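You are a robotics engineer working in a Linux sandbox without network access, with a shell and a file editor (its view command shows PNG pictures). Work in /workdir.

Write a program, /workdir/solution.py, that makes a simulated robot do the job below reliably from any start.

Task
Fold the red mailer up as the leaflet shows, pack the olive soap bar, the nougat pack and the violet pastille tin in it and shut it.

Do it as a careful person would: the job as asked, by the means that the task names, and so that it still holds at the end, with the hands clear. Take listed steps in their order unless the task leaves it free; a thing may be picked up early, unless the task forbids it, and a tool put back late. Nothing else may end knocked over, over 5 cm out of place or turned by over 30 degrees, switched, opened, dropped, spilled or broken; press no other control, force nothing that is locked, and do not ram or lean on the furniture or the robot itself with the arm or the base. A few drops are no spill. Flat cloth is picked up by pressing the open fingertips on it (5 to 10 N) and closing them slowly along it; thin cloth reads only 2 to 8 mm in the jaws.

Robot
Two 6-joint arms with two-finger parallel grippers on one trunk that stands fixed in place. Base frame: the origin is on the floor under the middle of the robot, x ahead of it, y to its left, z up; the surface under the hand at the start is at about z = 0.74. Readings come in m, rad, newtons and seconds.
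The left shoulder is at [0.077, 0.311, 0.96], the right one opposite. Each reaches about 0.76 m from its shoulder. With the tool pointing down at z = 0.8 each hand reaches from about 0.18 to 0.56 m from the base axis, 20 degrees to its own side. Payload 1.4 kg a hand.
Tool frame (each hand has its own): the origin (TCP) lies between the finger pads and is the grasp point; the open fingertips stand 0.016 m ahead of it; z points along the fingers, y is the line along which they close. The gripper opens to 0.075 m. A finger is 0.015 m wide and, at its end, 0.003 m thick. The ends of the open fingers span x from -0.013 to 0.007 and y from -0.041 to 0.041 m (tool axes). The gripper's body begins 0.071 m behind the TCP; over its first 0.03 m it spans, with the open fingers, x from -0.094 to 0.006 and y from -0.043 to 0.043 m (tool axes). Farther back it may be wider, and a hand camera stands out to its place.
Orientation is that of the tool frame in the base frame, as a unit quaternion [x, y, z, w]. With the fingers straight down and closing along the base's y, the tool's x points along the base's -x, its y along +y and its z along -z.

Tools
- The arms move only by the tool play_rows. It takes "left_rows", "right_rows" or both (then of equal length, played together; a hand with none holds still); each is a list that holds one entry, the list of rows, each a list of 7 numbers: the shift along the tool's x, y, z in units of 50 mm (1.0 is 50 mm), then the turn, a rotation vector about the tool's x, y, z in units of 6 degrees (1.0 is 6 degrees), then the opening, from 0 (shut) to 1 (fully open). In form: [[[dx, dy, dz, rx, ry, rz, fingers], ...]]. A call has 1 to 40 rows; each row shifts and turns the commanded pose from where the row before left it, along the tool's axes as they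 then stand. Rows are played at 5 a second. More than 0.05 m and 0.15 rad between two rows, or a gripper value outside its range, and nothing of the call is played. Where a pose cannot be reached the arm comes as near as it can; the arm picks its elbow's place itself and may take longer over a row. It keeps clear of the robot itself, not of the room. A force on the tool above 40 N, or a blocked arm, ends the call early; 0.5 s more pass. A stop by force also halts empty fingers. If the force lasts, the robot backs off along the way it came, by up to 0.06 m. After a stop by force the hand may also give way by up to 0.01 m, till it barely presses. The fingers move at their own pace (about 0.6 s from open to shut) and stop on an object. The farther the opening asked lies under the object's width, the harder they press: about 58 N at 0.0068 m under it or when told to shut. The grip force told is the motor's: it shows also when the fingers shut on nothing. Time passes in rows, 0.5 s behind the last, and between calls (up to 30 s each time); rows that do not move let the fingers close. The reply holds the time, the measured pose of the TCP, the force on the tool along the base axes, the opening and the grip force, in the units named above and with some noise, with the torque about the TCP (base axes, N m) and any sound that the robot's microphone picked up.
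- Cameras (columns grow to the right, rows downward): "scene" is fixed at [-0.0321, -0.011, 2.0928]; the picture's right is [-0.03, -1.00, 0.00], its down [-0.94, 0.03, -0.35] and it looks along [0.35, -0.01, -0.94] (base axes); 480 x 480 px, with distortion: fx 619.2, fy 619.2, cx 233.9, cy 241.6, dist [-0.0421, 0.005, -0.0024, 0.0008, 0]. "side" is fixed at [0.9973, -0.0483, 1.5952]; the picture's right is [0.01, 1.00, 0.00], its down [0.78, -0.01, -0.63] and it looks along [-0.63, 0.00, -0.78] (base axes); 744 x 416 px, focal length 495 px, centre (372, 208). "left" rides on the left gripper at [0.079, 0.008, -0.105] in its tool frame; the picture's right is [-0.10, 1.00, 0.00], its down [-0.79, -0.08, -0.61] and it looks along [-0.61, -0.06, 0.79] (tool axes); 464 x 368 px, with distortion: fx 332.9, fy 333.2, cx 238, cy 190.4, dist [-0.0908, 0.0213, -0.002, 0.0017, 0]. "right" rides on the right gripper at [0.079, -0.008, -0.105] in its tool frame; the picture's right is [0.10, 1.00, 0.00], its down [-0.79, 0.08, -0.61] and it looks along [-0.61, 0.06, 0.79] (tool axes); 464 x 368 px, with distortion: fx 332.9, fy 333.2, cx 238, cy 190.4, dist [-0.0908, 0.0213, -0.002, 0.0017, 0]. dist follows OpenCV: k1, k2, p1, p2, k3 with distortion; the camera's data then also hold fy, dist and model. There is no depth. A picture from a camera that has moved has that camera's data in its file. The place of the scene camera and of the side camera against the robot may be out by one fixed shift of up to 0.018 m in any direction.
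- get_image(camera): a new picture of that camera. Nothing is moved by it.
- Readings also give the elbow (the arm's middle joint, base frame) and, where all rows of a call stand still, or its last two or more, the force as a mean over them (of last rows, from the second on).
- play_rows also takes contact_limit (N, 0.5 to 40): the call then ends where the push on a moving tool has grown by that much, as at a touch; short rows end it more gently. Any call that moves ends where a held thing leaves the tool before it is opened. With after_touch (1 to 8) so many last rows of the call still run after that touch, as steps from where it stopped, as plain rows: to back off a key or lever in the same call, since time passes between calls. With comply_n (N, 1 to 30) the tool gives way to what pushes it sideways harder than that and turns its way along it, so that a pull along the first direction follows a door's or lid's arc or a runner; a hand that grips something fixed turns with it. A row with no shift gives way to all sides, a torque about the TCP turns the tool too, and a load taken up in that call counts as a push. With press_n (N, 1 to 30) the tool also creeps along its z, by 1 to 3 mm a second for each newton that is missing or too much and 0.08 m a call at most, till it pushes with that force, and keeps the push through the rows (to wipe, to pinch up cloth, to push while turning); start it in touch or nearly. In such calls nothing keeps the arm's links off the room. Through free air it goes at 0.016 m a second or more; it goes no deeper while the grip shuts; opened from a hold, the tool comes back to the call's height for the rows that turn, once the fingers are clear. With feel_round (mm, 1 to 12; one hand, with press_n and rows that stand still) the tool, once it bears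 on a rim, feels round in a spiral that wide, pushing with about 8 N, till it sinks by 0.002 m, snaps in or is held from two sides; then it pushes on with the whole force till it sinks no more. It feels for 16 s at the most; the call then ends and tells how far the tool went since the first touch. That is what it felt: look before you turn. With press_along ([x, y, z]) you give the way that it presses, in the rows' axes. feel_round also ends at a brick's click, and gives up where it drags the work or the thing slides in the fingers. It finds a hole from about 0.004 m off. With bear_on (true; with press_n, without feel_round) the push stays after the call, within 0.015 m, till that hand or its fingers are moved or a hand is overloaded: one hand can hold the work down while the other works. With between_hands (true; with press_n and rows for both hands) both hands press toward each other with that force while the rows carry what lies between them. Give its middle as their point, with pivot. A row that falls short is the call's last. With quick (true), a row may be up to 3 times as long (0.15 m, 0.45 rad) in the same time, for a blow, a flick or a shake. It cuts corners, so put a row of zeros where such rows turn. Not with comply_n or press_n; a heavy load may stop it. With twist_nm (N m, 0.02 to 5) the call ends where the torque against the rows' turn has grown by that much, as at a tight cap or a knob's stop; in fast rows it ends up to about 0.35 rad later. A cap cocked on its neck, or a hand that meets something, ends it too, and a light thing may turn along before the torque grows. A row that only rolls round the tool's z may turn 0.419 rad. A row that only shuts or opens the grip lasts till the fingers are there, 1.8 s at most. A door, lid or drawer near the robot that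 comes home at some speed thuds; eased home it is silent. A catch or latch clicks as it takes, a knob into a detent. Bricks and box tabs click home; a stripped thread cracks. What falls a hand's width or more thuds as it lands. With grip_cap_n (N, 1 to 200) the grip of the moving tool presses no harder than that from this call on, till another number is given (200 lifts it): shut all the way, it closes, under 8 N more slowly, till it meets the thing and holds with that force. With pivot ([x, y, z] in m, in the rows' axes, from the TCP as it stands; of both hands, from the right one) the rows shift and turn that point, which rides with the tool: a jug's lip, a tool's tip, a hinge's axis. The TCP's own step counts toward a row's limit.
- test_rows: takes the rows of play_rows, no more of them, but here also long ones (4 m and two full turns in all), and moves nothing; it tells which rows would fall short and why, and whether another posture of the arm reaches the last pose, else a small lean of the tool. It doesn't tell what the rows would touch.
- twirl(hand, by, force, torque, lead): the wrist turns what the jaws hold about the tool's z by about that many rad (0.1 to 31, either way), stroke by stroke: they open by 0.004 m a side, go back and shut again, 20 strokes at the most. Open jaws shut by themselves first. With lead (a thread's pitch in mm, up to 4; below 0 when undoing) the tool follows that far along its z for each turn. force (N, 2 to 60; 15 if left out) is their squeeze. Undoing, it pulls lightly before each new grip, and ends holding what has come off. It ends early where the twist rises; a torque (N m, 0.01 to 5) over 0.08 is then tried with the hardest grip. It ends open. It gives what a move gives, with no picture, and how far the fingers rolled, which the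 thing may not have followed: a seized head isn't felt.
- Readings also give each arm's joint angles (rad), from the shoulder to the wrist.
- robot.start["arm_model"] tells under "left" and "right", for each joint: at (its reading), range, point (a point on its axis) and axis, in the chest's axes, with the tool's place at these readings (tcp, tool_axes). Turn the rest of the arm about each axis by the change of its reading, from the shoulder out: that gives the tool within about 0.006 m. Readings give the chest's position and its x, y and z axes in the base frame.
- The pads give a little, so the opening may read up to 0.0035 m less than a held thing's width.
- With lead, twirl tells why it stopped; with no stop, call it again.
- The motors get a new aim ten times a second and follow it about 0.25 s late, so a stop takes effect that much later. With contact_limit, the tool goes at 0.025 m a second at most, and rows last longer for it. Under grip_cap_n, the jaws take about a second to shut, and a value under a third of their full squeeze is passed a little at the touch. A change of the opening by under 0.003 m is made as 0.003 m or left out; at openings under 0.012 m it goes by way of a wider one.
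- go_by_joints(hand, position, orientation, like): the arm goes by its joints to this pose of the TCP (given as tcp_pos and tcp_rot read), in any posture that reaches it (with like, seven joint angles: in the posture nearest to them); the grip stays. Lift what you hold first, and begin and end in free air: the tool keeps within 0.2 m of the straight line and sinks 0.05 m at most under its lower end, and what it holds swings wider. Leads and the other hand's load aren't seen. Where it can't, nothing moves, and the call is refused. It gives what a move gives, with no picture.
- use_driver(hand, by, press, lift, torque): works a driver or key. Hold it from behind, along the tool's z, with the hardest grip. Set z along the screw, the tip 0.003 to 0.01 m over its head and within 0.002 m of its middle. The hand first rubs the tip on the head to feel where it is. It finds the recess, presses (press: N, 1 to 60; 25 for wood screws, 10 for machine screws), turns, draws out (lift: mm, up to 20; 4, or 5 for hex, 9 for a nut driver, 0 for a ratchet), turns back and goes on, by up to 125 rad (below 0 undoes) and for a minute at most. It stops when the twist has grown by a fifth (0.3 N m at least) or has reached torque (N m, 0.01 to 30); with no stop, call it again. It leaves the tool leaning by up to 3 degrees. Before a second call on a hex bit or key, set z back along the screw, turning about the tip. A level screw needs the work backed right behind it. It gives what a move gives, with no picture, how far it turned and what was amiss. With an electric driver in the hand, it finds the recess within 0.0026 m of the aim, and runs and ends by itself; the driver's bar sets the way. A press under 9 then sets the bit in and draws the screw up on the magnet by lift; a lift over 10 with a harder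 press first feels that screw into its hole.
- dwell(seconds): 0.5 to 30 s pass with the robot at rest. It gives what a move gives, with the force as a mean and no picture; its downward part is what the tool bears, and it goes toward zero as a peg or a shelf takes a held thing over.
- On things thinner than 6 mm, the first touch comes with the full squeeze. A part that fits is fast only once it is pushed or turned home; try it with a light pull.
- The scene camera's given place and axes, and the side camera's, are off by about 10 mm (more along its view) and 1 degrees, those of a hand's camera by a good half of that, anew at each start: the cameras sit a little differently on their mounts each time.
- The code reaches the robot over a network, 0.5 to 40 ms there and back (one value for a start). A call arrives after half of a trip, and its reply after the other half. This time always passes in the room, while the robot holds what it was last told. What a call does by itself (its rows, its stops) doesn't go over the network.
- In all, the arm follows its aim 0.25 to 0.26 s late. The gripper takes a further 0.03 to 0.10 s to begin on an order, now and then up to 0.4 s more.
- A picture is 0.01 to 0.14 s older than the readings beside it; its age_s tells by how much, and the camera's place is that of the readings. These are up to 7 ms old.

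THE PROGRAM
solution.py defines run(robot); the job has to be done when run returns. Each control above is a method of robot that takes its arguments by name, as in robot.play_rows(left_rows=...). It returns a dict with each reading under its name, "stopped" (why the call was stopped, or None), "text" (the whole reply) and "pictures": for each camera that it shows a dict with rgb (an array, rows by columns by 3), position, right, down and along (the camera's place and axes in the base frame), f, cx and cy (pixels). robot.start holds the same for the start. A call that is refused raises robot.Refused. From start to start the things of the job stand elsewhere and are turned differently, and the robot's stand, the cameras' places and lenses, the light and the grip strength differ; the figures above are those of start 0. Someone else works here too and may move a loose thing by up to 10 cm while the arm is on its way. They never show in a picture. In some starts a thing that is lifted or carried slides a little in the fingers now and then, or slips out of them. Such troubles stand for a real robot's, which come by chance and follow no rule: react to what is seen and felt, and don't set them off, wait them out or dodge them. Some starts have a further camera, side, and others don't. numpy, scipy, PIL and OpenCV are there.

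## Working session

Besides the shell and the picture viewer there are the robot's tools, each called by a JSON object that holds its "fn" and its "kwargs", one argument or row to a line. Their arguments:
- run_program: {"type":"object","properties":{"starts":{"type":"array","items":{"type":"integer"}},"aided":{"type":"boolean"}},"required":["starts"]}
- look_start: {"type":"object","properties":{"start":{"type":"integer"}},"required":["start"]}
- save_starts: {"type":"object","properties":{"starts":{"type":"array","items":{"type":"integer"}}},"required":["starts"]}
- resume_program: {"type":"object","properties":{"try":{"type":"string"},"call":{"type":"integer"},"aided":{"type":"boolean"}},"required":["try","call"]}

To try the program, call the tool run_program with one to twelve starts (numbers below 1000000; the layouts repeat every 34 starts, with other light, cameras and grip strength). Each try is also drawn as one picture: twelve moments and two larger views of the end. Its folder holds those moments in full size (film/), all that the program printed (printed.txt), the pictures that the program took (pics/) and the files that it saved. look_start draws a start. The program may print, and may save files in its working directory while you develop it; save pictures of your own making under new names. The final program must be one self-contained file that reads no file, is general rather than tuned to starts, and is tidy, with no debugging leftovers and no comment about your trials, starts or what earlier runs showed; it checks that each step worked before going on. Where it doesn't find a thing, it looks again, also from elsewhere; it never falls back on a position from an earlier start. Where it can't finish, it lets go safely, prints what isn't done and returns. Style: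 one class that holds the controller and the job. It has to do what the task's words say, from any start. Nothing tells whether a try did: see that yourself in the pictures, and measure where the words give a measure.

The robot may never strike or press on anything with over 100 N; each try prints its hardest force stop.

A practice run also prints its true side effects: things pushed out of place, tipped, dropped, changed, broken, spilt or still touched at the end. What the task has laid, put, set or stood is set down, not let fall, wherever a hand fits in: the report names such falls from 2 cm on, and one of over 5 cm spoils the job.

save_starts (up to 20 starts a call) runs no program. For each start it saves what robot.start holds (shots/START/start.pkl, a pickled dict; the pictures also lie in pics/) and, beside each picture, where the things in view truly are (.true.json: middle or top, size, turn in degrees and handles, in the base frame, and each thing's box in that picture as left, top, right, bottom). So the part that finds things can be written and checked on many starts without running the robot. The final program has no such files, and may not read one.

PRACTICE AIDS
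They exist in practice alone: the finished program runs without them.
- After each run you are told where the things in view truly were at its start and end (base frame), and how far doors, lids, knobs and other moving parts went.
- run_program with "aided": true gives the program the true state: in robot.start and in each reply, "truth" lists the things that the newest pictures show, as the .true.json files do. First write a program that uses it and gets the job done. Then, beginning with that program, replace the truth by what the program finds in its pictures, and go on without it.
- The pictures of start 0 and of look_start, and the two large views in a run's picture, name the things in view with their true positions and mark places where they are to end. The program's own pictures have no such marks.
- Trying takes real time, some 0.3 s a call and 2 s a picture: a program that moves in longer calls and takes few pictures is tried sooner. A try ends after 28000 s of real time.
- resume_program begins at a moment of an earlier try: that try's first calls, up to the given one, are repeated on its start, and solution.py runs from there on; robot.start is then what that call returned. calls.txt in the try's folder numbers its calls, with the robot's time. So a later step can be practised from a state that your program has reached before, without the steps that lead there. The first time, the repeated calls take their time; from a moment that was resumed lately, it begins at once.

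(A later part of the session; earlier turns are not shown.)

{"fn": "run_program", "kwargs": {
  "starts": [3418,6801,6814,6833,3403,3409,6813,3432,6811,6812,6818,6803],
  "aided": true
}}

```text
start 3418: the program ran to its end; ended at 1236 s after 618 calls; force stops 0; side effects: none; picture: runs/102_start3418/film.png
truly, at the start (base frame, m): red mailer middle [0.465, 0.078, 0.741], turned -95.0 degrees; olive soap bar middle [0.739, 0.255, 0.748], turned -54.0 degrees; red mailer inside top [0.469, 0.078, 0.743], turned -95.0 degrees; nougat pack middle [0.687, -0.244, 0.748], turned -126.0 degrees; violet pastille tin middle [0.607, 0.302, 0.748], turned 111.0 degrees; red mailer right front ear middle [0.371, -0.027, 0.741], turned to -0.0 degrees (shut 90.0, open 0.0); red mailer right wall top middle [0.451, -0.081, 0.741], turned to 0.0 degrees (shut 90.0, open 0.0); red mailer right inner wall middle [0.448, -0.115, 0.741], turned to 0.0 degrees (shut 90.0, open 0.0); red mailer right outer wall middle [0.454, -0.046, 0.741], turned to -0.0 degrees (shut 90.0, open 0.0); red mailer left front ear middle [0.392, 0.199, 0.741], turned to -0.0 degrees (shut 90.0, open 0.0); red mailer front wall middle [0.38, 0.086, 0.741], turned to -0.0 degrees (shut 90.0, open 0.0); red mailer left wall top middle [0.48, 0.237, 0.741], turned to 0.0 degrees (shut 90.0, open 0.0); red mailer left outer wall middle [0.477, 0.203, 0.741], turned to -0.0 degrees (shut 90.0, open 0.0); red mailer left inner wall middle [0.483, 0.272, 0.741], turned to 0.0 degrees (shut 90.0, open 0.0); red mailer right back ear middle [0.539, -0.043, 0.741], turned to 0.0 degrees (shut 90.0, open 0.0); small tower leg middle [0.449, -0.314, 0.766], turned -90.0 degrees
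truly, at the end (base frame, m): small tower leg middle [0.449, -0.446, 0.766], turned 0.0 degrees; small tower leg middle [0.449, -0.503, 0.766], turned -90.0 degrees; small tower leg middle [0.455, -0.383, 0.766], turned 90.0 degrees; small tower leg middle [0.449, -0.314, 0.766], turned -90.0 degrees; tower arch middle [0.518, -0.42, 0.762], turned -90.0 degrees; narrow tower shaft middle [0.49, -0.56, 0.761], turned -90.0 degrees; tower arch middle [0.518, -0.335, 0.762], turned -90.0 degrees; tower arch middle [0.57, -0.42, 0.762], turned -90.0 degrees; tower arch middle [0.57, -0.335, 0.762], turned -90.0 degrees; large tower leg middle [0.637, -0.417, 0.773], turned -90.0 degrees
truly, parts that move: red mailer right front ear turns from 90 (shut) to 0 (open) degrees: -0 at the start, -20.7 to 151.9 on the way, 89.5 at the end; red mailer right wall top turns from 90 (shut) to 0 (open) degrees: 0 at the start, -0.1 to 98.5 on the way, 89.7 at the end; red mailer right inner wall turns from 90 (shut) to 0 (open) degrees: 0 at the start, -0.1 to 119.2 on the way, 89.7 at the end; red mailer right outer wall turns from 90 (shut) to 0 (open) degrees: -0 at the start, -2 to 90.6 on the way, 89.6 at the end; red mailer left front ear turns from 90 (shut) to 0 (open) degrees: -0 at the start, -20.7 to 151.6 on the way, 89.5 at the end; red mailer front wall turns from 90 (shut) to 0 (open) degrees: -0 at the start, -2.3 to 145.5 on the way, 89.2 at the end; red mailer left wall top turns from 90 (shut) to 0 (open) degrees: 0 at the start, -0.2 to 98.1 on the way, 92.7 at the end; red mailer left outer wall turns from 90 (shut) to 0 (open) degrees: -0 at the start, -0.1 to 90.4 on the way, 89.6 at the end
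The mailer is folded, packed and shut.

start 6801: the program ran to its end; ended at 1160 s after 543 calls; force stops 0; side effects: none; picture: runs/102_start6801/film.png
truly, at the start (base frame, m): red mailer middle [0.401, 0.063, 0.741], turned -62.0 degrees; olive soap bar middle [0.581, 0.275, 0.748], turned -79.0 degrees; red mailer inside top [0.405, 0.065, 0.743], turned -62.0 degrees; nougat pack middle [0.292, -0.176, 0.748], turned 31.0 degrees; violet pastille tin middle [0.424, 0.339, 0.748], turned -101.0 degrees; red mailer front wall middle [0.326, 0.024, 0.741], turned to 0.0 degrees (shut 90.0, open 0.0); red mailer right front ear middle [0.379, -0.076, 0.741], turned to -0.0 degrees (shut 90.0, open 0.0); red mailer left inner wall middle [0.311, 0.235, 0.741], turned to 0.0 degrees (shut 90.0, open 0.0); red mailer left wall top middle [0.327, 0.205, 0.741], turned to 0.0 degrees (shut 90.0, open 0.0); red mailer left front ear middle [0.274, 0.125, 0.741], turned to -0.0 degrees (shut 90.0, open 0.0); red mailer left outer wall middle [0.343, 0.174, 0.741], turned to -0.0 degrees (shut 90.0, open 0.0); red mailer left back ear middle [0.423, 0.203, 0.741], turned to 0.0 degrees (shut 90.0, open 0.0); red mailer right outer wall middle [0.459, -0.048, 0.741], turned to -0.0 degrees (shut 90.0, open 0.0); red mailer right wall top middle [0.475, -0.078, 0.741], turned to 0.0 degrees (shut 90.0, open 0.0); red mailer right inner wall middle [0.491, -0.109, 0.741], turned to 0.0 degrees (shut 90.0, open 0.0); red mailer left lid wing middle [0.503, 0.235, 0.741], turned to 0.0 degrees (shut 90.0, open 0.0)
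truly, at the end (base frame, m): small tower leg middle [0.299, -0.446, 0.766], turned 0.0 degrees; small tower leg middle [0.305, -0.383, 0.766], turned 90.0 degrees; small tower leg middle [0.299, -0.503, 0.766], turned -90.0 degrees; tower arch middle [0.368, -0.42, 0.762], turned -90.0 degrees; small tower leg middle [0.299, -0.314, 0.766], turned -90.0 degrees; tower arch middle [0.368, -0.335, 0.762], turned -90.0 degrees; narrow tower shaft middle [0.34, -0.56, 0.761], turned -90.0 degrees; tower arch middle [0.42, -0.42, 0.762], turned -90.0 degrees; tower arch middle [0.42, -0.335, 0.762], turned -90.0 degrees; large tower leg middle [0.487, -0.417, 0.773], turned -90.0 degrees; large tower leg middle [0.497, -0.331, 0.773], turned 180.0 degrees; tower base middle [0.5, -0.555, 0.747], turned -90.0 degrees; large tower leg middle [0.57, -0.417, 0.773], turned -90.0 degrees; large tower leg middle [0.57, -0.341, 0.773], turned 0.0 degrees
truly, parts that move: red mailer front wall turns from 90 (shut) to 0 (open) degrees: 0 at the start, -3.5 to 144.2 on the way, 89.3 at the end; red mailer right front ear turns from 90 (shut) to 0 (open) degrees: -0 at the start, -17.3 to 150 on the way, 89.5 at the end; red mailer left inner wall turns from 90 (shut) to 0 (open) degrees: 0 at the start, 0 to 118 on the way, 94.3 at the end; red mailer left wall top turns from 90 (shut) to 0 (open) degrees: 0 at the start, -0.1 to 98.1 on the way, 85 at the end; red mailer left front ear turns from 90 (shut) to 0 (open) degrees: -0 at the start, -17.3 to 155.5 on the way, 89.5 at the end; red mailer left outer wall turns from 90 (shut) to 0 (open) degrees: -0 at the start, -0 to 90.4 on the way, 89.6 at the end; red mailer left back ear turns from 90 (shut) to 0 (open) degrees: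 0 at the start, -23.1 to 140.5 on the way, 89.5 at the end; red mailer right outer wall turns from 90 (shut) to 0 (open) degrees: -0 at the start, -0 to 90.5 on the way, 89.6 at the end
The mailer is folded, packed and shut.

start 6814: the program ran to its end; ended at 1208 s after 661 calls; force stops 0; side effects: none; picture: runs/102_start6814/film.png
truly, at the start (base frame, m): red mailer middle [0.531, -0.176, 0.741], turned 76.0 degrees; olive soap bar middle [0.439, 0.082, 0.748], turned 155.0 degrees; red mailer inside top [0.527, -0.175, 0.743], turned 76.0 degrees; nougat pack middle [0.414, -0.389, 0.748], turned 52.0 degrees; violet pastille tin middle [0.537, 0.171, 0.748], turned 47.0 degrees; red mailer left lid wing middle [0.341, -0.238, 0.741], turned to 0.0 degrees (shut 90.0, open 0.0); red mailer left back ear middle [0.423, -0.267, 0.741], turned to 0.0 degrees (shut 90.0, open 0.0); red mailer lid middle [0.366, -0.136, 0.741], turned to -0.0 degrees (shut 90.0, open 0.0); red mailer tuck flap middle [0.288, -0.117, 0.741], turned to -0.0 degrees (shut 90.0, open 0.0); red mailer back wall middle [0.448, -0.156, 0.741], turned to -0.0 degrees (shut 90.0, open 0.0); small tower leg middle [0.349, -0.464, 0.766], turned -90.0 degrees; red mailer left outer wall middle [0.502, -0.298, 0.741], turned to -0.0 degrees (shut 90.0, open 0.0); red mailer left wall top middle [0.493, -0.331, 0.741], turned to 0.0 degrees (shut 90.0, open 0.0); red mailer left inner wall middle [0.485, -0.365, 0.741], turned to 0.0 degrees (shut 90.0, open 0.0); red mailer right lid wing middle [0.391, -0.034, 0.741], turned to 0.0 degrees (shut 90.0, open 0.0); tower arch middle [0.418, -0.485, 0.762], turned -90.0 degrees
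truly, at the end (base frame, m): small tower leg middle [0.349, -0.464, 0.766], turned -90.0 degrees; small tower leg middle [0.355, -0.533, 0.766], turned 90.0 degrees; tower arch middle [0.418, -0.485, 0.762], turned -90.0 degrees; small tower leg middle [0.349, -0.596, 0.766], turned 0.0 degrees; tower arch middle [0.418, -0.57, 0.762], turned -90.0 degrees; tower arch middle [0.47, -0.485, 0.762], turned -90.0 degrees; small tower leg middle [0.349, -0.653, 0.766], turned -90.0 degrees; tower arch middle [0.47, -0.57, 0.762], turned -90.0 degrees; large tower leg middle [0.547, -0.481, 0.773], turned 180.0 degrees; narrow tower shaft middle [0.39, -0.71, 0.761], turned -90.0 degrees; large tower leg middle [0.537, -0.567, 0.773], turned -90.0 degrees; red mailer right wall top middle [0.384, -0.117, 0.805], turned to 85.0 degrees (shut 90.0, open 0.0); red mailer right outer wall middle [0.384, -0.121, 0.773], turned to 89.6 degrees (shut 90.0, open 0.0); red mailer right inner wall middle [0.383, -0.113, 0.774], turned to 94.4 degrees (shut 90.0, open 0.0); large tower leg middle [0.62, -0.491, 0.773], turned 0.0 degrees; red mailer left wall top middle [0.361, 0.062, 0.804], turned to 90.7 degrees (shut 90.0, open 0.0)
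truly, parts that move: red mailer left lid wing turns from 90 (shut) to 0 (open) degrees: 0 at the start, 0 to 149.5 on the way, 89.3 at the end; red mailer left back ear turns from 90 (shut) to 0 (open) degrees: 0 at the start, -23.3 to 144.3 on the way, 89.5 at the end; red mailer lid turns from 90 (shut) to 0 (open) degrees: -0 at the start, -3.6 to 90.1 on the way, 89.5 at the end; red mailer tuck flap turns from 90 (shut) to 0 (open) degrees: -0 at the start, -0 to 134.2 on the way, 90.2 at the end; red mailer back wall turns from 90 (shut) to 0 (open) degrees: -0 at the start, -0 to 146.2 on the way, 91.2 at the end; red mailer left outer wall turns from 90 (shut) to 0 (open) degrees: -0 at the start, -0 to 90.4 on the way, 89.6 at the end; red mailer left wall top turns from 90 (shut) to 0 (open) degrees: 0 at the start, -0.2 to 98.1 on the way, 90.7 at the end; red mailer left inner wall turns from 90 (shut) to 0 (open) degrees: 0 at the start, 0 to 118.4 on the way, 88.6 at the end
While moving the pastille tin aside: the pastille tin is not in the jaws
The mailer is folded, packed and shut.

start 6833: the program ran to its end; ended at 1204 s after 608 calls; force stops 0; side effects: none; picture: runs/102_start6833/film.png
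truly, at the start (base frame, m): red mailer middle [0.492, -0.077, 0.741], turned 10.0 degrees; olive soap bar middle [0.309, 0.22, 0.748], turned 145.0 degrees; red mailer inside top [0.491, -0.073, 0.743], turned 10.0 degrees; nougat pack middle [0.442, -0.261, 0.748], turned 69.0 degrees; violet pastille tin middle [0.457, 0.266, 0.748], turned -7.0 degrees; red mailer left lid wing middle [0.359, 0.072, 0.741], turned to 0.0 degrees (shut 90.0, open 0.0); red mailer left inner wall middle [0.301, -0.111, 0.741], turned to 0.0 degrees (shut 90.0, open 0.0); red mailer left wall top middle [0.335, -0.105, 0.741], turned to 0.0 degrees (shut 90.0, open 0.0); red mailer left outer wall middle [0.369, -0.099, 0.741], turned to -0.0 degrees (shut 90.0, open 0.0); red mailer left front ear middle [0.395, -0.179, 0.741], turned to -0.0 degrees (shut 90.0, open 0.0); red mailer tuck flap middle [0.449, 0.169, 0.741], turned to -0.0 degrees (shut 90.0, open 0.0); red mailer left back ear middle [0.365, -0.014, 0.741], turned to 0.0 degrees (shut 90.0, open 0.0); red mailer lid middle [0.463, 0.09, 0.741], turned to -0.0 degrees (shut 90.0, open 0.0); red mailer back wall middle [0.477, 0.008, 0.741], turned to -0.0 degrees (shut 90.0, open 0.0); red mailer front wall middle [0.507, -0.161, 0.741], turned to 0.0 degrees (shut 90.0, open 0.0); small tower leg middle [0.299, -0.364, 0.766], turned -90.0 degrees
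truly, at the end (base frame, m): red mailer left wall top middle [0.39, 0.11, 0.805], turned to 90.2 degrees (shut 90.0, open 0.0); small tower leg middle [0.299, -0.496, 0.766], turned 0.0 degrees; small tower leg middle [0.299, -0.553, 0.766], turned -90.0 degrees; red mailer left outer wall middle [0.39, 0.113, 0.773], turned to 89.6 degrees (shut 90.0, open 0.0); small tower leg middle [0.305, -0.433, 0.766], turned 90.0 degrees; red mailer left inner wall middle [0.391, 0.106, 0.774], turned to 89.1 degrees (shut 90.0, open 0.0); red mailer left lid wing middle [0.393, 0.102, 0.779], turned to 90.2 degrees (shut 90.0, open 0.0); small tower leg middle [0.299, -0.364, 0.766], turned -90.0 degrees
truly, parts that move: red mailer left lid wing turns from 90 (shut) to 0 (open) degrees: 0 at the start, 0 to 151 on the way, 90.2 at the end; red mailer left inner wall turns from 90 (shut) to 0 (open) degrees: 0 at the start, 0 to 115 on the way, 89.1 at the end; red mailer left wall top turns from 90 (shut) to 0 (open) degrees: 0 at the start, -0.2 to 98.2 on the way, 90.2 at the end; red mailer left outer wall turns from 90 (shut) to 0 (open) degrees: -0 at the start, -0 to 90.4 on the way, 89.6 at the end; red mailer left front ear turns from 90 (shut) to 0 (open) degrees: -0 at the start, -22.3 to 152.8 on the way, 89.5 at the end; red mailer tuck flap turns from 90 (shut) to 0 (open) degrees: -0 at the start, -0 to 131.4 on the way, 88.1 at the end; red mailer left back ear turns from 90 (shut) to 0 (open) degrees: 0 at the start, -19.8 to 144.1 on the way, 89.5 at the end; red mailer lid turns from 90 (shut) to 0 (open) degrees: -0 at the start, -3.7 to 91.5 on the way, 91.5 at the end
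While moving the soap bar aside: stopped in row 2 (left hand): the held thing left the tool; the commanded pose is now the measured one
The mailer is folded, packed and shut.

start 3403: the program ran to its end; ended at 1338 s after 725 calls; force stops 0; side effects: none; picture: runs/102_start3403/film.png
truly, at the start (base frame, m): red mailer middle [0.46, -0.189, 0.741], turned 24.0 degrees; olive soap bar middle [0.378, 0.127, 0.748], turned 115.0 degrees; red mailer inside top [0.458, -0.185, 0.743], turned 24.0 degrees; nougat pack middle [0.558, -0.375, 0.748], turned -121.0 degrees; violet pastille tin middle [0.677, 0.062, 0.748], turned -92.0 degrees; red mailer left outer wall middle [0.346, -0.24, 0.741], turned to -0.0 degrees (shut 90.0, open 0.0); red mailer left wall top middle [0.314, -0.255, 0.741], turned to -0.0 degrees (shut 90.0, open 0.0); red mailer left back ear middle [0.321, -0.159, 0.741], turned to 0.0 degrees (shut 90.0, open 0.0); red mailer left inner wall middle [0.283, -0.269, 0.741], turned to -0.0 degrees (shut 90.0, open 0.0); red mailer tuck flap middle [0.357, 0.039, 0.741], turned to -0.0 degrees (shut 90.0, open 0.0); red mailer left lid wing middle [0.294, -0.078, 0.741], turned to 0.0 degrees (shut 90.0, open 0.0); red mailer left front ear middle [0.391, -0.312, 0.741], turned to -0.0 degrees (shut 90.0, open 0.0); red mailer lid middle [0.39, -0.035, 0.741], turned to -0.0 degrees (shut 90.0, open 0.0); red mailer back wall middle [0.424, -0.111, 0.741], turned to -0.0 degrees (shut 90.0, open 0.0); red mailer front wall middle [0.495, -0.267, 0.741], turned to 0.0 degrees (shut 90.0, open 0.0); red mailer right lid wing middle [0.486, 0.009, 0.741], turned to 0.0 degrees (shut 90.0, open 0.0)
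truly, at the end (base frame, m): red mailer left wall top middle [0.369, 0.054, 0.805], turned to 87.3 degrees (shut 90.0, open 0.0)
truly, parts that move: red mailer left outer wall turns from 90 (shut) to 0 (open) degrees: -0 at the start, -0 to 90.4 on the way, 89.6 at the end; red mailer left wall top turns from 90 (shut) to 0 (open) degrees: -0 at the start, -0.2 to 98.1 on the way, 87.3 at the end; red mailer left back ear turns from 90 (shut) to 0 (open) degrees: 0 at the start, -20.2 to 148.6 on the way, 89.5 at the end; red mailer left inner wall turns from 90 (shut) to 0 (open) degrees: -0 at the start, -0 to 116.9 on the way, 92 at the end; red mailer tuck flap turns from 90 (shut) to 0 (open) degrees: -0 at the start, -0 to 133.1 on the way, 88.1 at the end; red mailer left lid wing turns from 90 (shut) to 0 (open) degrees: 0 at the start, 0 to 149.7 on the way, 89.3 at the end; red mailer left front ear turns from 90 (shut) to 0 (open) degrees: -0 at the start, -16.1 to 149.5 on the way, 89.5 at the end; red mailer lid turns from 90 (shut) to 0 (open) degrees: -0 at the start, -3.7 to 91.5 on the way, 91.5 at the end
While moving the nougat pack aside: the right hand does not get to its place
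While moving the nougat pack aside: the right hand does not get to its place
While packing the pastille tin: the left hand does not get to its place
The mailer is folded, packed and shut.

start 3409: the program ran to its end; ended at 1229 s after 541 calls; force stops 0; side effects: none; picture: runs/102_start3409/film.png
truly, at the start (base frame, m): red mailer middle [0.51, 0.11, 0.741], turned 156.0 degrees; olive soap bar middle [0.642, 0.305, 0.748], turned 20.0 degrees; red mailer inside top [0.508, 0.106, 0.743], turned 156.0 degrees; nougat pack middle [0.548, -0.198, 0.748], turned -34.0 degrees; violet pastille tin middle [0.4, 0.336, 0.748], turned -42.0 degrees; red mailer right lid wing middle [0.345, -0.003, 0.741], turned to 0.0 degrees (shut 90.0, open 0.0); red mailer tuck flap middle [0.408, -0.118, 0.741], turned to -0.0 degrees (shut 90.0, open 0.0); red mailer right inner wall middle [0.332, 0.189, 0.741], turned to -0.0 degrees (shut 90.0, open 0.0); red mailer lid middle [0.441, -0.045, 0.741], turned to -0.0 degrees (shut 90.0, open 0.0); red mailer right wall top middle [0.364, 0.175, 0.741], turned to -0.0 degrees (shut 90.0, open 0.0); red mailer right front ear middle [0.44, 0.233, 0.741], turned to -0.0 degrees (shut 90.0, open 0.0); red mailer right outer wall middle [0.395, 0.161, 0.741], turned to -0.0 degrees (shut 90.0, open 0.0); red mailer right back ear middle [0.372, 0.079, 0.741], turned to 0.0 degrees (shut 90.0, open 0.0); red mailer back wall middle [0.475, 0.031, 0.741], turned to -0.0 degrees (shut 90.0, open 0.0); red mailer left lid wing middle [0.537, -0.088, 0.741], turned to 0.0 degrees (shut 90.0, open 0.0); red mailer front wall middle [0.544, 0.188, 0.741], turned to 0.0 degrees (shut 90.0, open 0.0)
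truly, at the end (base frame, m): 
truly, parts that move: red mailer right lid wing turns from 90 (shut) to 0 (open) degrees: 0 at the start, 0 to 156.5 on the way, 93.5 at the end; red mailer tuck flap turns from 90 (shut) to 0 (open) degrees: -0 at the start, -0.1 to 133.3 on the way, 90.3 at the end; red mailer right inner wall turns from 90 (shut) to 0 (open) degrees: -0 at the start, -0 to 115.2 on the way, 89.3 at the end; red mailer lid turns from 90 (shut) to 0 (open) degrees: -0 at the start, -3.4 to 90.1 on the way, 89.4 at the end; red mailer right wall top turns from 90 (shut) to 0 (open) degrees: -0 at the start, -0 to 97.8 on the way, 90.1 at the end; red mailer right front ear turns from 90 (shut) to 0 (open) degrees: -0 at the start, -21.2 to 151.5 on the way, 89.5 at the end; red mailer right outer wall turns from 90 (shut) to 0 (open) degrees: -0 at the start, -2.1 to 90.5 on the way, 89.6 at the end; red mailer right back ear turns from 90 (shut) to 0 (open) degrees: 0 at the start, -23.8 to 152.9 on the way, 89.5 at the end
The mailer is folded, packed and shut.

start 6813: the program ran to its end; ended at 1230 s after 625 calls; force stops 0; side effects: none; picture: runs/102_start6813/film.png
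truly, at the start (base frame, m): red mailer middle [0.485, 0.033, 0.741], turned 65.0 degrees; olive soap bar middle [0.378, 0.28, 0.748], turned 36.0 degrees; red mailer inside top [0.481, 0.034, 0.743], turned 65.0 degrees; nougat pack middle [0.473, -0.257, 0.748], turned 125.0 degrees; violet pastille tin middle [0.275, 0.278, 0.748], turned -39.0 degrees; red mailer tuck flap middle [0.258, 0.137, 0.741], turned to -0.0 degrees (shut 90.0, open 0.0); red mailer lid middle [0.331, 0.103, 0.741], turned to -0.0 degrees (shut 90.0, open 0.0); red mailer right lid wing middle [0.375, 0.199, 0.741], turned to 0.0 degrees (shut 90.0, open 0.0); red mailer left lid wing middle [0.287, 0.008, 0.741], turned to 0.0 degrees (shut 90.0, open 0.0); red mailer left back ear middle [0.361, -0.036, 0.741], turned to 0.0 degrees (shut 90.0, open 0.0); red mailer back wall middle [0.407, 0.068, 0.741], turned to -0.0 degrees (shut 90.0, open 0.0); red mailer right back ear middle [0.456, 0.171, 0.741], turned to 0.0 degrees (shut 90.0, open 0.0); red mailer left inner wall middle [0.404, -0.144, 0.741], turned to 0.0 degrees (shut 90.0, open 0.0); red mailer left wall top middle [0.419, -0.113, 0.741], turned to 0.0 degrees (shut 90.0, open 0.0); red mailer left outer wall middle [0.433, -0.081, 0.741], turned to -0.0 degrees (shut 90.0, open 0.0); red mailer right outer wall middle [0.537, 0.146, 0.741], turned to -0.0 degrees (shut 90.0, open 0.0)
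truly, at the end (base frame, m): red mailer left wall top middle [0.35, 0.123, 0.804], turned to 92.8 degrees (shut 90.0, open 0.0); red mailer left outer wall middle [0.349, 0.126, 0.773], turned to 89.6 degrees (shut 90.0, open 0.0); red mailer left inner wall middle [0.351, 0.119, 0.773], turned to 86.5 degrees (shut 90.0, open 0.0); red mailer left lid wing middle [0.353, 0.116, 0.779], turned to 89.1 degrees (shut 90.0, open 0.0); small tower leg middle [0.299, -0.553, 0.766], turned -90.0 degrees; small tower leg middle [0.305, -0.433, 0.766], turned 90.0 degrees; small tower leg middle [0.299, -0.364, 0.766], turned -90.0 degrees
truly, parts that move: red mailer tuck flap turns from 90 (shut) to 0 (open) degrees: -0 at the start, -0 to 131.3 on the way, 88.1 at the end; red mailer lid turns from 90 (shut) to 0 (open) degrees: -0 at the start, -3.6 to 91.5 on the way, 91.5 at the end; red mailer right lid wing turns from 90 (shut) to 0 (open) degrees: 0 at the start, 0 to 155.3 on the way, 92.5 at the end; red mailer left lid wing turns from 90 (shut) to 0 (open) degrees: 0 at the start, 0 to 149.2 on the way, 89.1 at the end; red mailer left back ear turns from 90 (shut) to 0 (open) degrees: 0 at the start, -20.5 to 151.3 on the way, 89.5 at the end; red mailer back wall turns from 90 (shut) to 0 (open) degrees: -0 at the start, -0 to 145.1 on the way, 91 at the end; red mailer right back ear turns from 90 (shut) to 0 (open) degrees: 0 at the start, -20.5 to 147.8 on the way, 89.5 at the end; red mailer left inner wall turns from 90 (shut) to 0 (open) degrees: 0 at the start, 0 to 116.8 on the way, 86.5 at the end
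While turning the blank: the left hand does not get to its place
While moving the nougat pack aside: the nougat pack is not in the jaws
The mailer is folded, packed and shut.

start 3432: the program ran to its end; ended at 1136 s after 550 calls; force stops 0; side effects: none; picture: runs/102_start3432/film.png
truly, at the start (base frame, m): red mailer middle [0.5, -0.054, 0.741], turned 153.0 degrees; olive soap bar middle [0.646, 0.085, 0.748], turned -105.0 degrees; red mailer inside top [0.498, -0.058, 0.743], turned 153.0 degrees; nougat pack middle [0.49, -0.426, 0.748], turned -83.0 degrees; violet pastille tin middle [0.394, 0.142, 0.748], turned 63.0 degrees; red mailer right lid wing middle [0.329, -0.157, 0.741], turned to 0.0 degrees (shut 90.0, open 0.0); red mailer lid middle [0.422, -0.205, 0.741], turned to -0.0 degrees (shut 90.0, open 0.0); red mailer tuck flap middle [0.386, -0.276, 0.741], turned to -0.0 degrees (shut 90.0, open 0.0); red mailer right back ear middle [0.36, -0.077, 0.741], turned to 0.0 degrees (shut 90.0, open 0.0); red mailer back wall middle [0.461, -0.13, 0.741], turned to -0.0 degrees (shut 90.0, open 0.0); red mailer left lid wing middle [0.516, -0.253, 0.741], turned to 0.0 degrees (shut 90.0, open 0.0); red mailer right inner wall middle [0.327, 0.035, 0.741], turned to -0.0 degrees (shut 90.0, open 0.0); red mailer right outer wall middle [0.388, 0.003, 0.741], turned to -0.0 degrees (shut 90.0, open 0.0); red mailer right wall top middle [0.357, 0.019, 0.741], turned to -0.0 degrees (shut 90.0, open 0.0); red mailer left back ear middle [0.562, -0.181, 0.741], turned to 0.0 degrees (shut 90.0, open 0.0); red mailer right front ear middle [0.437, 0.073, 0.741], turned to -0.0 degrees (shut 90.0, open 0.0)
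truly, at the end (base frame, m): 
truly, parts that move: red mailer right lid wing turns from 90 (shut) to 0 (open) degrees: 0 at the start, 0 to 151.9 on the way, 90.6 at the end; red mailer lid turns from 90 (shut) to 0 (open) degrees: -0 at the start, -8.7 to 90 on the way, 89.2 at the end; red mailer tuck flap turns from 90 (shut) to 0 (open) degrees: -0 at the start, -0.1 to 135.4 on the way, 90.4 at the end; red mailer right back ear turns from 90 (shut) to 0 (open) degrees: 0 at the start, -22.5 to 145.9 on the way, 89.5 at the end; red mailer back wall turns from 90 (shut) to 0 (open) degrees: -0 at the start, -0 to 145.9 on the way, 91.2 at the end; red mailer left lid wing turns from 90 (shut) to 0 (open) degrees: 0 at the start, 0 to 149 on the way, 89 at the end; red mailer right inner wall turns from 90 (shut) to 0 (open) degrees: -0 at the start, -0 to 119 on the way, 94.8 at the end; red mailer right outer wall turns from 90 (shut) to 0 (open) degrees: -0 at the start, -2.1 to 90.4 on the way, 89.6 at the end
The mailer is folded, packed and shut.

start 6811: the program ran to its end; ended at 1193 s after 603 calls; force stops 0; side effects: none; picture: runs/102_start6811/film.png
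truly, at the start (base frame, m): red mailer middle [0.531, -0.088, 0.741], turned 73.0 degrees; olive soap bar middle [0.451, 0.244, 0.748], turned -168.0 degrees; red mailer inside top [0.527, -0.087, 0.743], turned 73.0 degrees; nougat pack middle [0.359, -0.323, 0.748], turned -116.0 degrees; violet pastille tin middle [0.354, 0.169, 0.748], turned 8.0 degrees; red mailer left lid wing middle [0.338, -0.139, 0.741], turned to 0.0 degrees (shut 90.0, open 0.0); red mailer lid middle [0.368, -0.038, 0.741], turned to -0.0 degrees (shut 90.0, open 0.0); red mailer tuck flap middle [0.292, -0.015, 0.741], turned to -0.0 degrees (shut 90.0, open 0.0); red mailer left back ear middle [0.417, -0.172, 0.741], turned to 0.0 degrees (shut 90.0, open 0.0); red mailer right lid wing middle [0.399, 0.062, 0.741], turned to 0.0 degrees (shut 90.0, open 0.0); red mailer back wall middle [0.449, -0.063, 0.741], turned to -0.0 degrees (shut 90.0, open 0.0); red mailer left outer wall middle [0.494, -0.207, 0.741], turned to -0.0 degrees (shut 90.0, open 0.0); red mailer left wall top middle [0.484, -0.241, 0.741], turned to 0.0 degrees (shut 90.0, open 0.0); red mailer left inner wall middle [0.474, -0.273, 0.741], turned to 0.0 degrees (shut 90.0, open 0.0); red mailer right back ear middle [0.483, 0.046, 0.741], turned to 0.0 degrees (shut 90.0, open 0.0); small tower leg middle [0.349, -0.414, 0.766], turned -90.0 degrees
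truly, at the end (base frame, m): red mailer left wall top middle [0.383, 0.071, 0.805], turned to 86.8 degrees (shut 90.0, open 0.0); red mailer left outer wall middle [0.383, 0.074, 0.773], turned to 89.6 degrees (shut 90.0, open 0.0); red mailer left inner wall middle [0.384, 0.067, 0.774], turned to 92.5 degrees (shut 90.0, open 0.0); red mailer left lid wing middle [0.386, 0.063, 0.779], turned to 89.1 degrees (shut 90.0, open 0.0)
truly, parts that move: red mailer left lid wing turns from 90 (shut) to 0 (open) degrees: 0 at the start, 0 to 150 on the way, 89.1 at the end; red mailer lid turns from 90 (shut) to 0 (open) degrees: -0 at the start, -3.7 to 91.5 on the way, 91.5 at the end; red mailer tuck flap turns from 90 (shut) to 0 (open) degrees: -0 at the start, -0.3 to 132.5 on the way, 88.1 at the end; red mailer left back ear turns from 90 (shut) to 0 (open) degrees: 0 at the start, -23.8 to 141.8 on the way, 89.5 at the end; red mailer right lid wing turns from 90 (shut) to 0 (open) degrees: 0 at the start, 0 to 155.1 on the way, 92.6 at the end; red mailer back wall turns from 90 (shut) to 0 (open) degrees: -0 at the start, -0 to 146.4 on the way, 91 at the end; red mailer left outer wall turns from 90 (shut) to 0 (open) degrees: -0 at the start, -0 to 90.4 on the way, 89.6 at the end; red mailer left wall top turns from 90 (shut) to 0 (open) degrees: 0 at the start, -0.2 to 98.2 on the way, 86.8 at the end
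The mailer is folded, packed and shut.

start 6812: the program ran to its end; ended at 949 s after 502 calls; force stops 0; side effects: violet pastille tin was let fall 5 cm into its place; picture: runs/102_start6812/film.png
truly, at the start (base frame, m): red mailer middle [0.463, -0.247, 0.741], turned -2.0 degrees; olive soap bar middle [0.412, 0.178, 0.748], turned -151.0 degrees; red mailer inside top [0.463, -0.243, 0.743], turned -2.0 degrees; nougat pack middle [0.359, -0.417, 0.748], turned 88.0 degrees; violet pastille tin middle [0.331, 0.04, 0.748], turned 84.0 degrees; red mailer left inner wall middle [0.269, -0.241, 0.741], turned to 0.0 degrees (shut 90.0, open 0.0); red mailer left lid wing middle [0.362, -0.074, 0.741], turned to 0.0 degrees (shut 90.0, open 0.0); red mailer left wall top middle [0.303, -0.242, 0.741], turned to 0.0 degrees (shut 90.0, open 0.0); red mailer left front ear middle [0.347, -0.327, 0.741], turned to -0.0 degrees (shut 90.0, open 0.0); red mailer left outer wall middle [0.338, -0.243, 0.741], turned to -0.0 degrees (shut 90.0, open 0.0); small tower leg middle [0.299, -0.464, 0.766], turned -90.0 degrees; red mailer tuck flap middle [0.47, 0.003, 0.741], turned to -0.0 degrees (shut 90.0, open 0.0); red mailer left back ear middle [0.351, -0.159, 0.741], turned to 0.0 degrees (shut 90.0, open 0.0); red mailer lid middle [0.467, -0.077, 0.741], turned to -0.0 degrees (shut 90.0, open 0.0); tower arch middle [0.368, -0.485, 0.762], turned -90.0 degrees; red mailer front wall middle [0.46, -0.332, 0.741], turned to 0.0 degrees (shut 90.0, open 0.0)
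truly, at the end (base frame, m): red mailer middle [0.408, -0.096, 0.741], turned -89.0 degrees; olive soap bar middle [0.414, -0.044, 0.751], turned -91.0 degrees; red mailer inside top [0.412, -0.095, 0.743], turned -89.0 degrees; nougat pack middle [0.441, -0.122, 0.751], turned -178.0 degrees; violet pastille tin middle [0.368, 0.097, 0.749], turned 84.0 degrees; red mailer left outer wall middle [0.407, -0.002, 0.773], turned to 89.6 degrees (shut 90.0, open 0.0); red mailer left wall top middle [0.407, -0.005, 0.805], turned to 89.2 degrees (shut 90.0, open 0.0); red mailer left inner wall middle [0.407, -0.009, 0.774], turned to 90.2 degrees (shut 90.0, open 0.0); red mailer left lid wing middle [0.462, 0.011, 0.857], turned to 0.0 degrees (shut 90.0, open 0.0); red mailer front wall middle [0.355, -0.097, 0.773], turned to 90.3 degrees (shut 90.0, open 0.0); red mailer back wall middle [0.463, -0.094, 0.773], turned to 89.5 degrees (shut 90.0, open 0.0); red mailer lid middle [0.465, -0.094, 0.857], turned to -1.3 degrees (shut 90.0, open 0.0); red mailer tuck flap middle [0.467, -0.094, 0.937], turned to -0.0 degrees (shut 90.0, open 0.0); red mailer right inner wall middle [0.41, -0.182, 0.774], turned to 94.6 degrees (shut 90.0, open 0.0); red mailer right wall top middle [0.41, -0.186, 0.805], turned to 84.7 degrees (shut 90.0, open 0.0); red mailer right outer wall middle [0.41, -0.189, 0.773], turned to 89.6 degrees (shut 90.0, open 0.0)
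truly, parts that move: red mailer left inner wall turns from 90 (shut) to 0 (open) degrees: 0 at the start, -0.1 to 114.2 on the way, 90.2 at the end; red mailer left lid wing turns from 90 (shut) to 0 (open) degrees: 0 at the start, 0 to 0 on the way, 0 at the end; red mailer left wall top turns from 90 (shut) to 0 (open) degrees: 0 at the start, -0.2 to 98.1 on the way, 89.2 at the end; red mailer left front ear turns from 90 (shut) to 0 (open) degrees: -0 at the start, -18.2 to 148 on the way, 89.5 at the end; red mailer left outer wall turns from 90 (shut) to 0 (open) degrees: -0 at the start, -0 to 90.4 on the way, 89.6 at the end; red mailer tuck flap turns from 90 (shut) to 0 (open) degrees: -0 at the start, -0 to -0 on the way, -0 at the end; red mailer left back ear turns from 90 (shut) to 0 (open) degrees: 0 at the start, -18.4 to 146.7 on the way, 89.5 at the end; red mailer lid turns from 90 (shut) to 0 (open) degrees: -0 at the start, -2.1 to 8.2 on the way, -1.3 at the end
While moving the pastille tin aside: the pastille tin is not in the jaws
While packing the soap bar: stopped in row 1 (left hand): the held thing left the tool; the commanded pose is now the measured one
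While packing the pastille tin: stopped in row 11 (left hand): the held thing left the tool; the commanded pose is now the measured one
While packing the pastille tin: stopped in row 3 (left hand): the held thing left the tool; the commanded pose is now the measured one

start 6818: the program ran to its end; ended at 1242 s after 615 calls; force stops 0; side effects: none; picture: runs/102_start6818/film.png
truly, at the start (base frame, m): red mailer middle [0.465, 0.078, 0.741], turned -95.0 degrees; olive soap bar middle [0.739, 0.255, 0.748], turned -54.0 degrees; red mailer inside top [0.469, 0.078, 0.743], turned -95.0 degrees; nougat pack middle [0.687, -0.244, 0.748], turned -126.0 degrees; violet pastille tin middle [0.607, 0.302, 0.748], turned 111.0 degrees; red mailer right front ear middle [0.371, -0.027, 0.741], turned to -0.0 degrees (shut 90.0, open 0.0); red mailer right wall top middle [0.451, -0.081, 0.741], turned to 0.0 degrees (shut 90.0, open 0.0); red mailer right inner wall middle [0.448, -0.115, 0.741], turned to 0.0 degrees (shut 90.0, open 0.0); red mailer right outer wall middle [0.454, -0.046, 0.741], turned to -0.0 degrees (shut 90.0, open 0.0); red mailer front wall middle [0.38, 0.086, 0.741], turned to -0.0 degrees (shut 90.0, open 0.0); red mailer right back ear middle [0.539, -0.043, 0.741], turned to 0.0 degrees (shut 90.0, open 0.0); small tower leg middle [0.449, -0.314, 0.766], turned -90.0 degrees; red mailer back wall middle [0.551, 0.07, 0.741], turned to -0.0 degrees (shut 90.0, open 0.0); red mailer left front ear middle [0.392, 0.199, 0.741], turned to -0.0 degrees (shut 90.0, open 0.0); red mailer right lid wing middle [0.625, -0.042, 0.741], turned to 0.0 degrees (shut 90.0, open 0.0); tower arch middle [0.518, -0.335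, 0.762], turned -90.0 degrees
truly, at the end (base frame, m): small tower leg middle [0.449, -0.446, 0.766], turned 0.0 degrees; small tower leg middle [0.449, -0.503, 0.766], turned -90.0 degrees; small tower leg middle [0.455, -0.383, 0.766], turned 90.0 degrees; small tower leg middle [0.449, -0.314, 0.766], turned -90.0 degrees; tower arch middle [0.518, -0.42, 0.762], turned -90.0 degrees; narrow tower shaft middle [0.49, -0.56, 0.761], turned -90.0 degrees; tower arch middle [0.518, -0.335, 0.762], turned -90.0 degrees; tower arch middle [0.57, -0.42, 0.762], turned -90.0 degrees; tower arch middle [0.57, -0.335, 0.762], turned -90.0 degrees; large tower leg middle [0.637, -0.417, 0.773], turned -90.0 degrees
truly, parts that move: red mailer right front ear turns from 90 (shut) to 0 (open) degrees: -0 at the start, -21.9 to 149.4 on the way, 89.5 at the end; red mailer right wall top turns from 90 (shut) to 0 (open) degrees: 0 at the start, 0 to 98 on the way, 86.7 at the end; red mailer right inner wall turns from 90 (shut) to 0 (open) degrees: 0 at the start, 0 to 111.8 on the way, 92.6 at the end; red mailer right outer wall turns from 90 (shut) to 0 (open) degrees: -0 at the start, -2.1 to 90.6 on the way, 89.6 at the end; red mailer front wall turns from 90 (shut) to 0 (open) degrees: -0 at the start, -1.4 to 146 on the way, 89.2 at the end; red mailer right back ear turns from 90 (shut) to 0 (open) degrees: 0 at the start, -23.4 to 155.6 on the way, 89.5 at the end; red mailer back wall turns from 90 (shut) to 0 (open) degrees: -0 at the start, -0 to 146.2 on the way, 91.2 at the end; red mailer left front ear turns from 90 (shut) to 0 (open) degrees: -0 at the start, -21.9 to 158.4 on the way, 89.5 at the end
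The mailer is folded, packed and shut.

start 6803: the program ran to its end; ended at 1273 s after 644 calls; force stops 0; side effects: none; picture: runs/102_start6803/film.png
truly, at the start (base frame, m): red mailer middle [0.46, -0.189, 0.741], turned 24.0 degrees; olive soap bar middle [0.378, 0.127, 0.748], turned 115.0 degrees; red mailer inside top [0.458, -0.185, 0.743], turned 24.0 degrees; nougat pack middle [0.558, -0.375, 0.748], turned -121.0 degrees; violet pastille tin middle [0.677, 0.062, 0.748], turned -92.0 degrees; red mailer left wall top middle [0.314, -0.255, 0.741], turned to -0.0 degrees (shut 90.0, open 0.0); red mailer left outer wall middle [0.346, -0.24, 0.741], turned to -0.0 degrees (shut 90.0, open 0.0); red mailer left inner wall middle [0.283, -0.269, 0.741], turned to -0.0 degrees (shut 90.0, open 0.0); red mailer left back ear middle [0.321, -0.159, 0.741], turned to 0.0 degrees (shut 90.0, open 0.0); red mailer left front ear middle [0.391, -0.312, 0.741], turned to -0.0 degrees (shut 90.0, open 0.0); red mailer left lid wing middle [0.294, -0.078, 0.741], turned to 0.0 degrees (shut 90.0, open 0.0); red mailer back wall middle [0.424, -0.111, 0.741], turned to -0.0 degrees (shut 90.0, open 0.0); red mailer front wall middle [0.495, -0.267, 0.741], turned to 0.0 degrees (shut 90.0, open 0.0); small tower leg middle [0.349, -0.464, 0.766], turned -90.0 degrees; red mailer lid middle [0.39, -0.035, 0.741], turned to -0.0 degrees (shut 90.0, open 0.0); tower arch middle [0.418, -0.485, 0.762], turned -90.0 degrees
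truly, at the end (base frame, m): red mailer left wall top middle [0.368, 0.053, 0.804], turned to 92.9 degrees (shut 90.0, open 0.0)
truly, parts that move: red mailer left wall top turns from 90 (shut) to 0 (open) degrees: -0 at the start, -0.2 to 98.1 on the way, 92.9 at the end; red mailer left outer wall turns from 90 (shut) to 0 (open) degrees: -0 at the start, -0 to 90.4 on the way, 89.6 at the end; red mailer left inner wall turns from 90 (shut) to 0 (open) degrees: -0 at the start, -0 to 118.1 on the way, 86.4 at the end; red mailer left back ear turns from 90 (shut) to 0 (open) degrees: 0 at the start, -19 to 147.9 on the way, 89.5 at the end; red mailer left front ear turns from 90 (shut) to 0 (open) degrees: -0 at the start, -15.9 to 146.7 on the way, 89.5 at the end; red mailer left lid wing turns from 90 (shut) to 0 (open) degrees: 0 at the start, 0 to 152.5 on the way, 91.1 at the end; red mailer back wall turns from 90 (shut) to 0 (open) degrees: -0 at the start, -0 to 144.6 on the way, 91 at the end; red mailer front wall turns from 90 (shut) to 0 (open) degrees: 0 at the start, -3.3 to 143.8 on the way, 89.4 at the end
While moving the soap bar aside: the soap bar is not in the jaws
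The mailer is folded, packed and shut.
```

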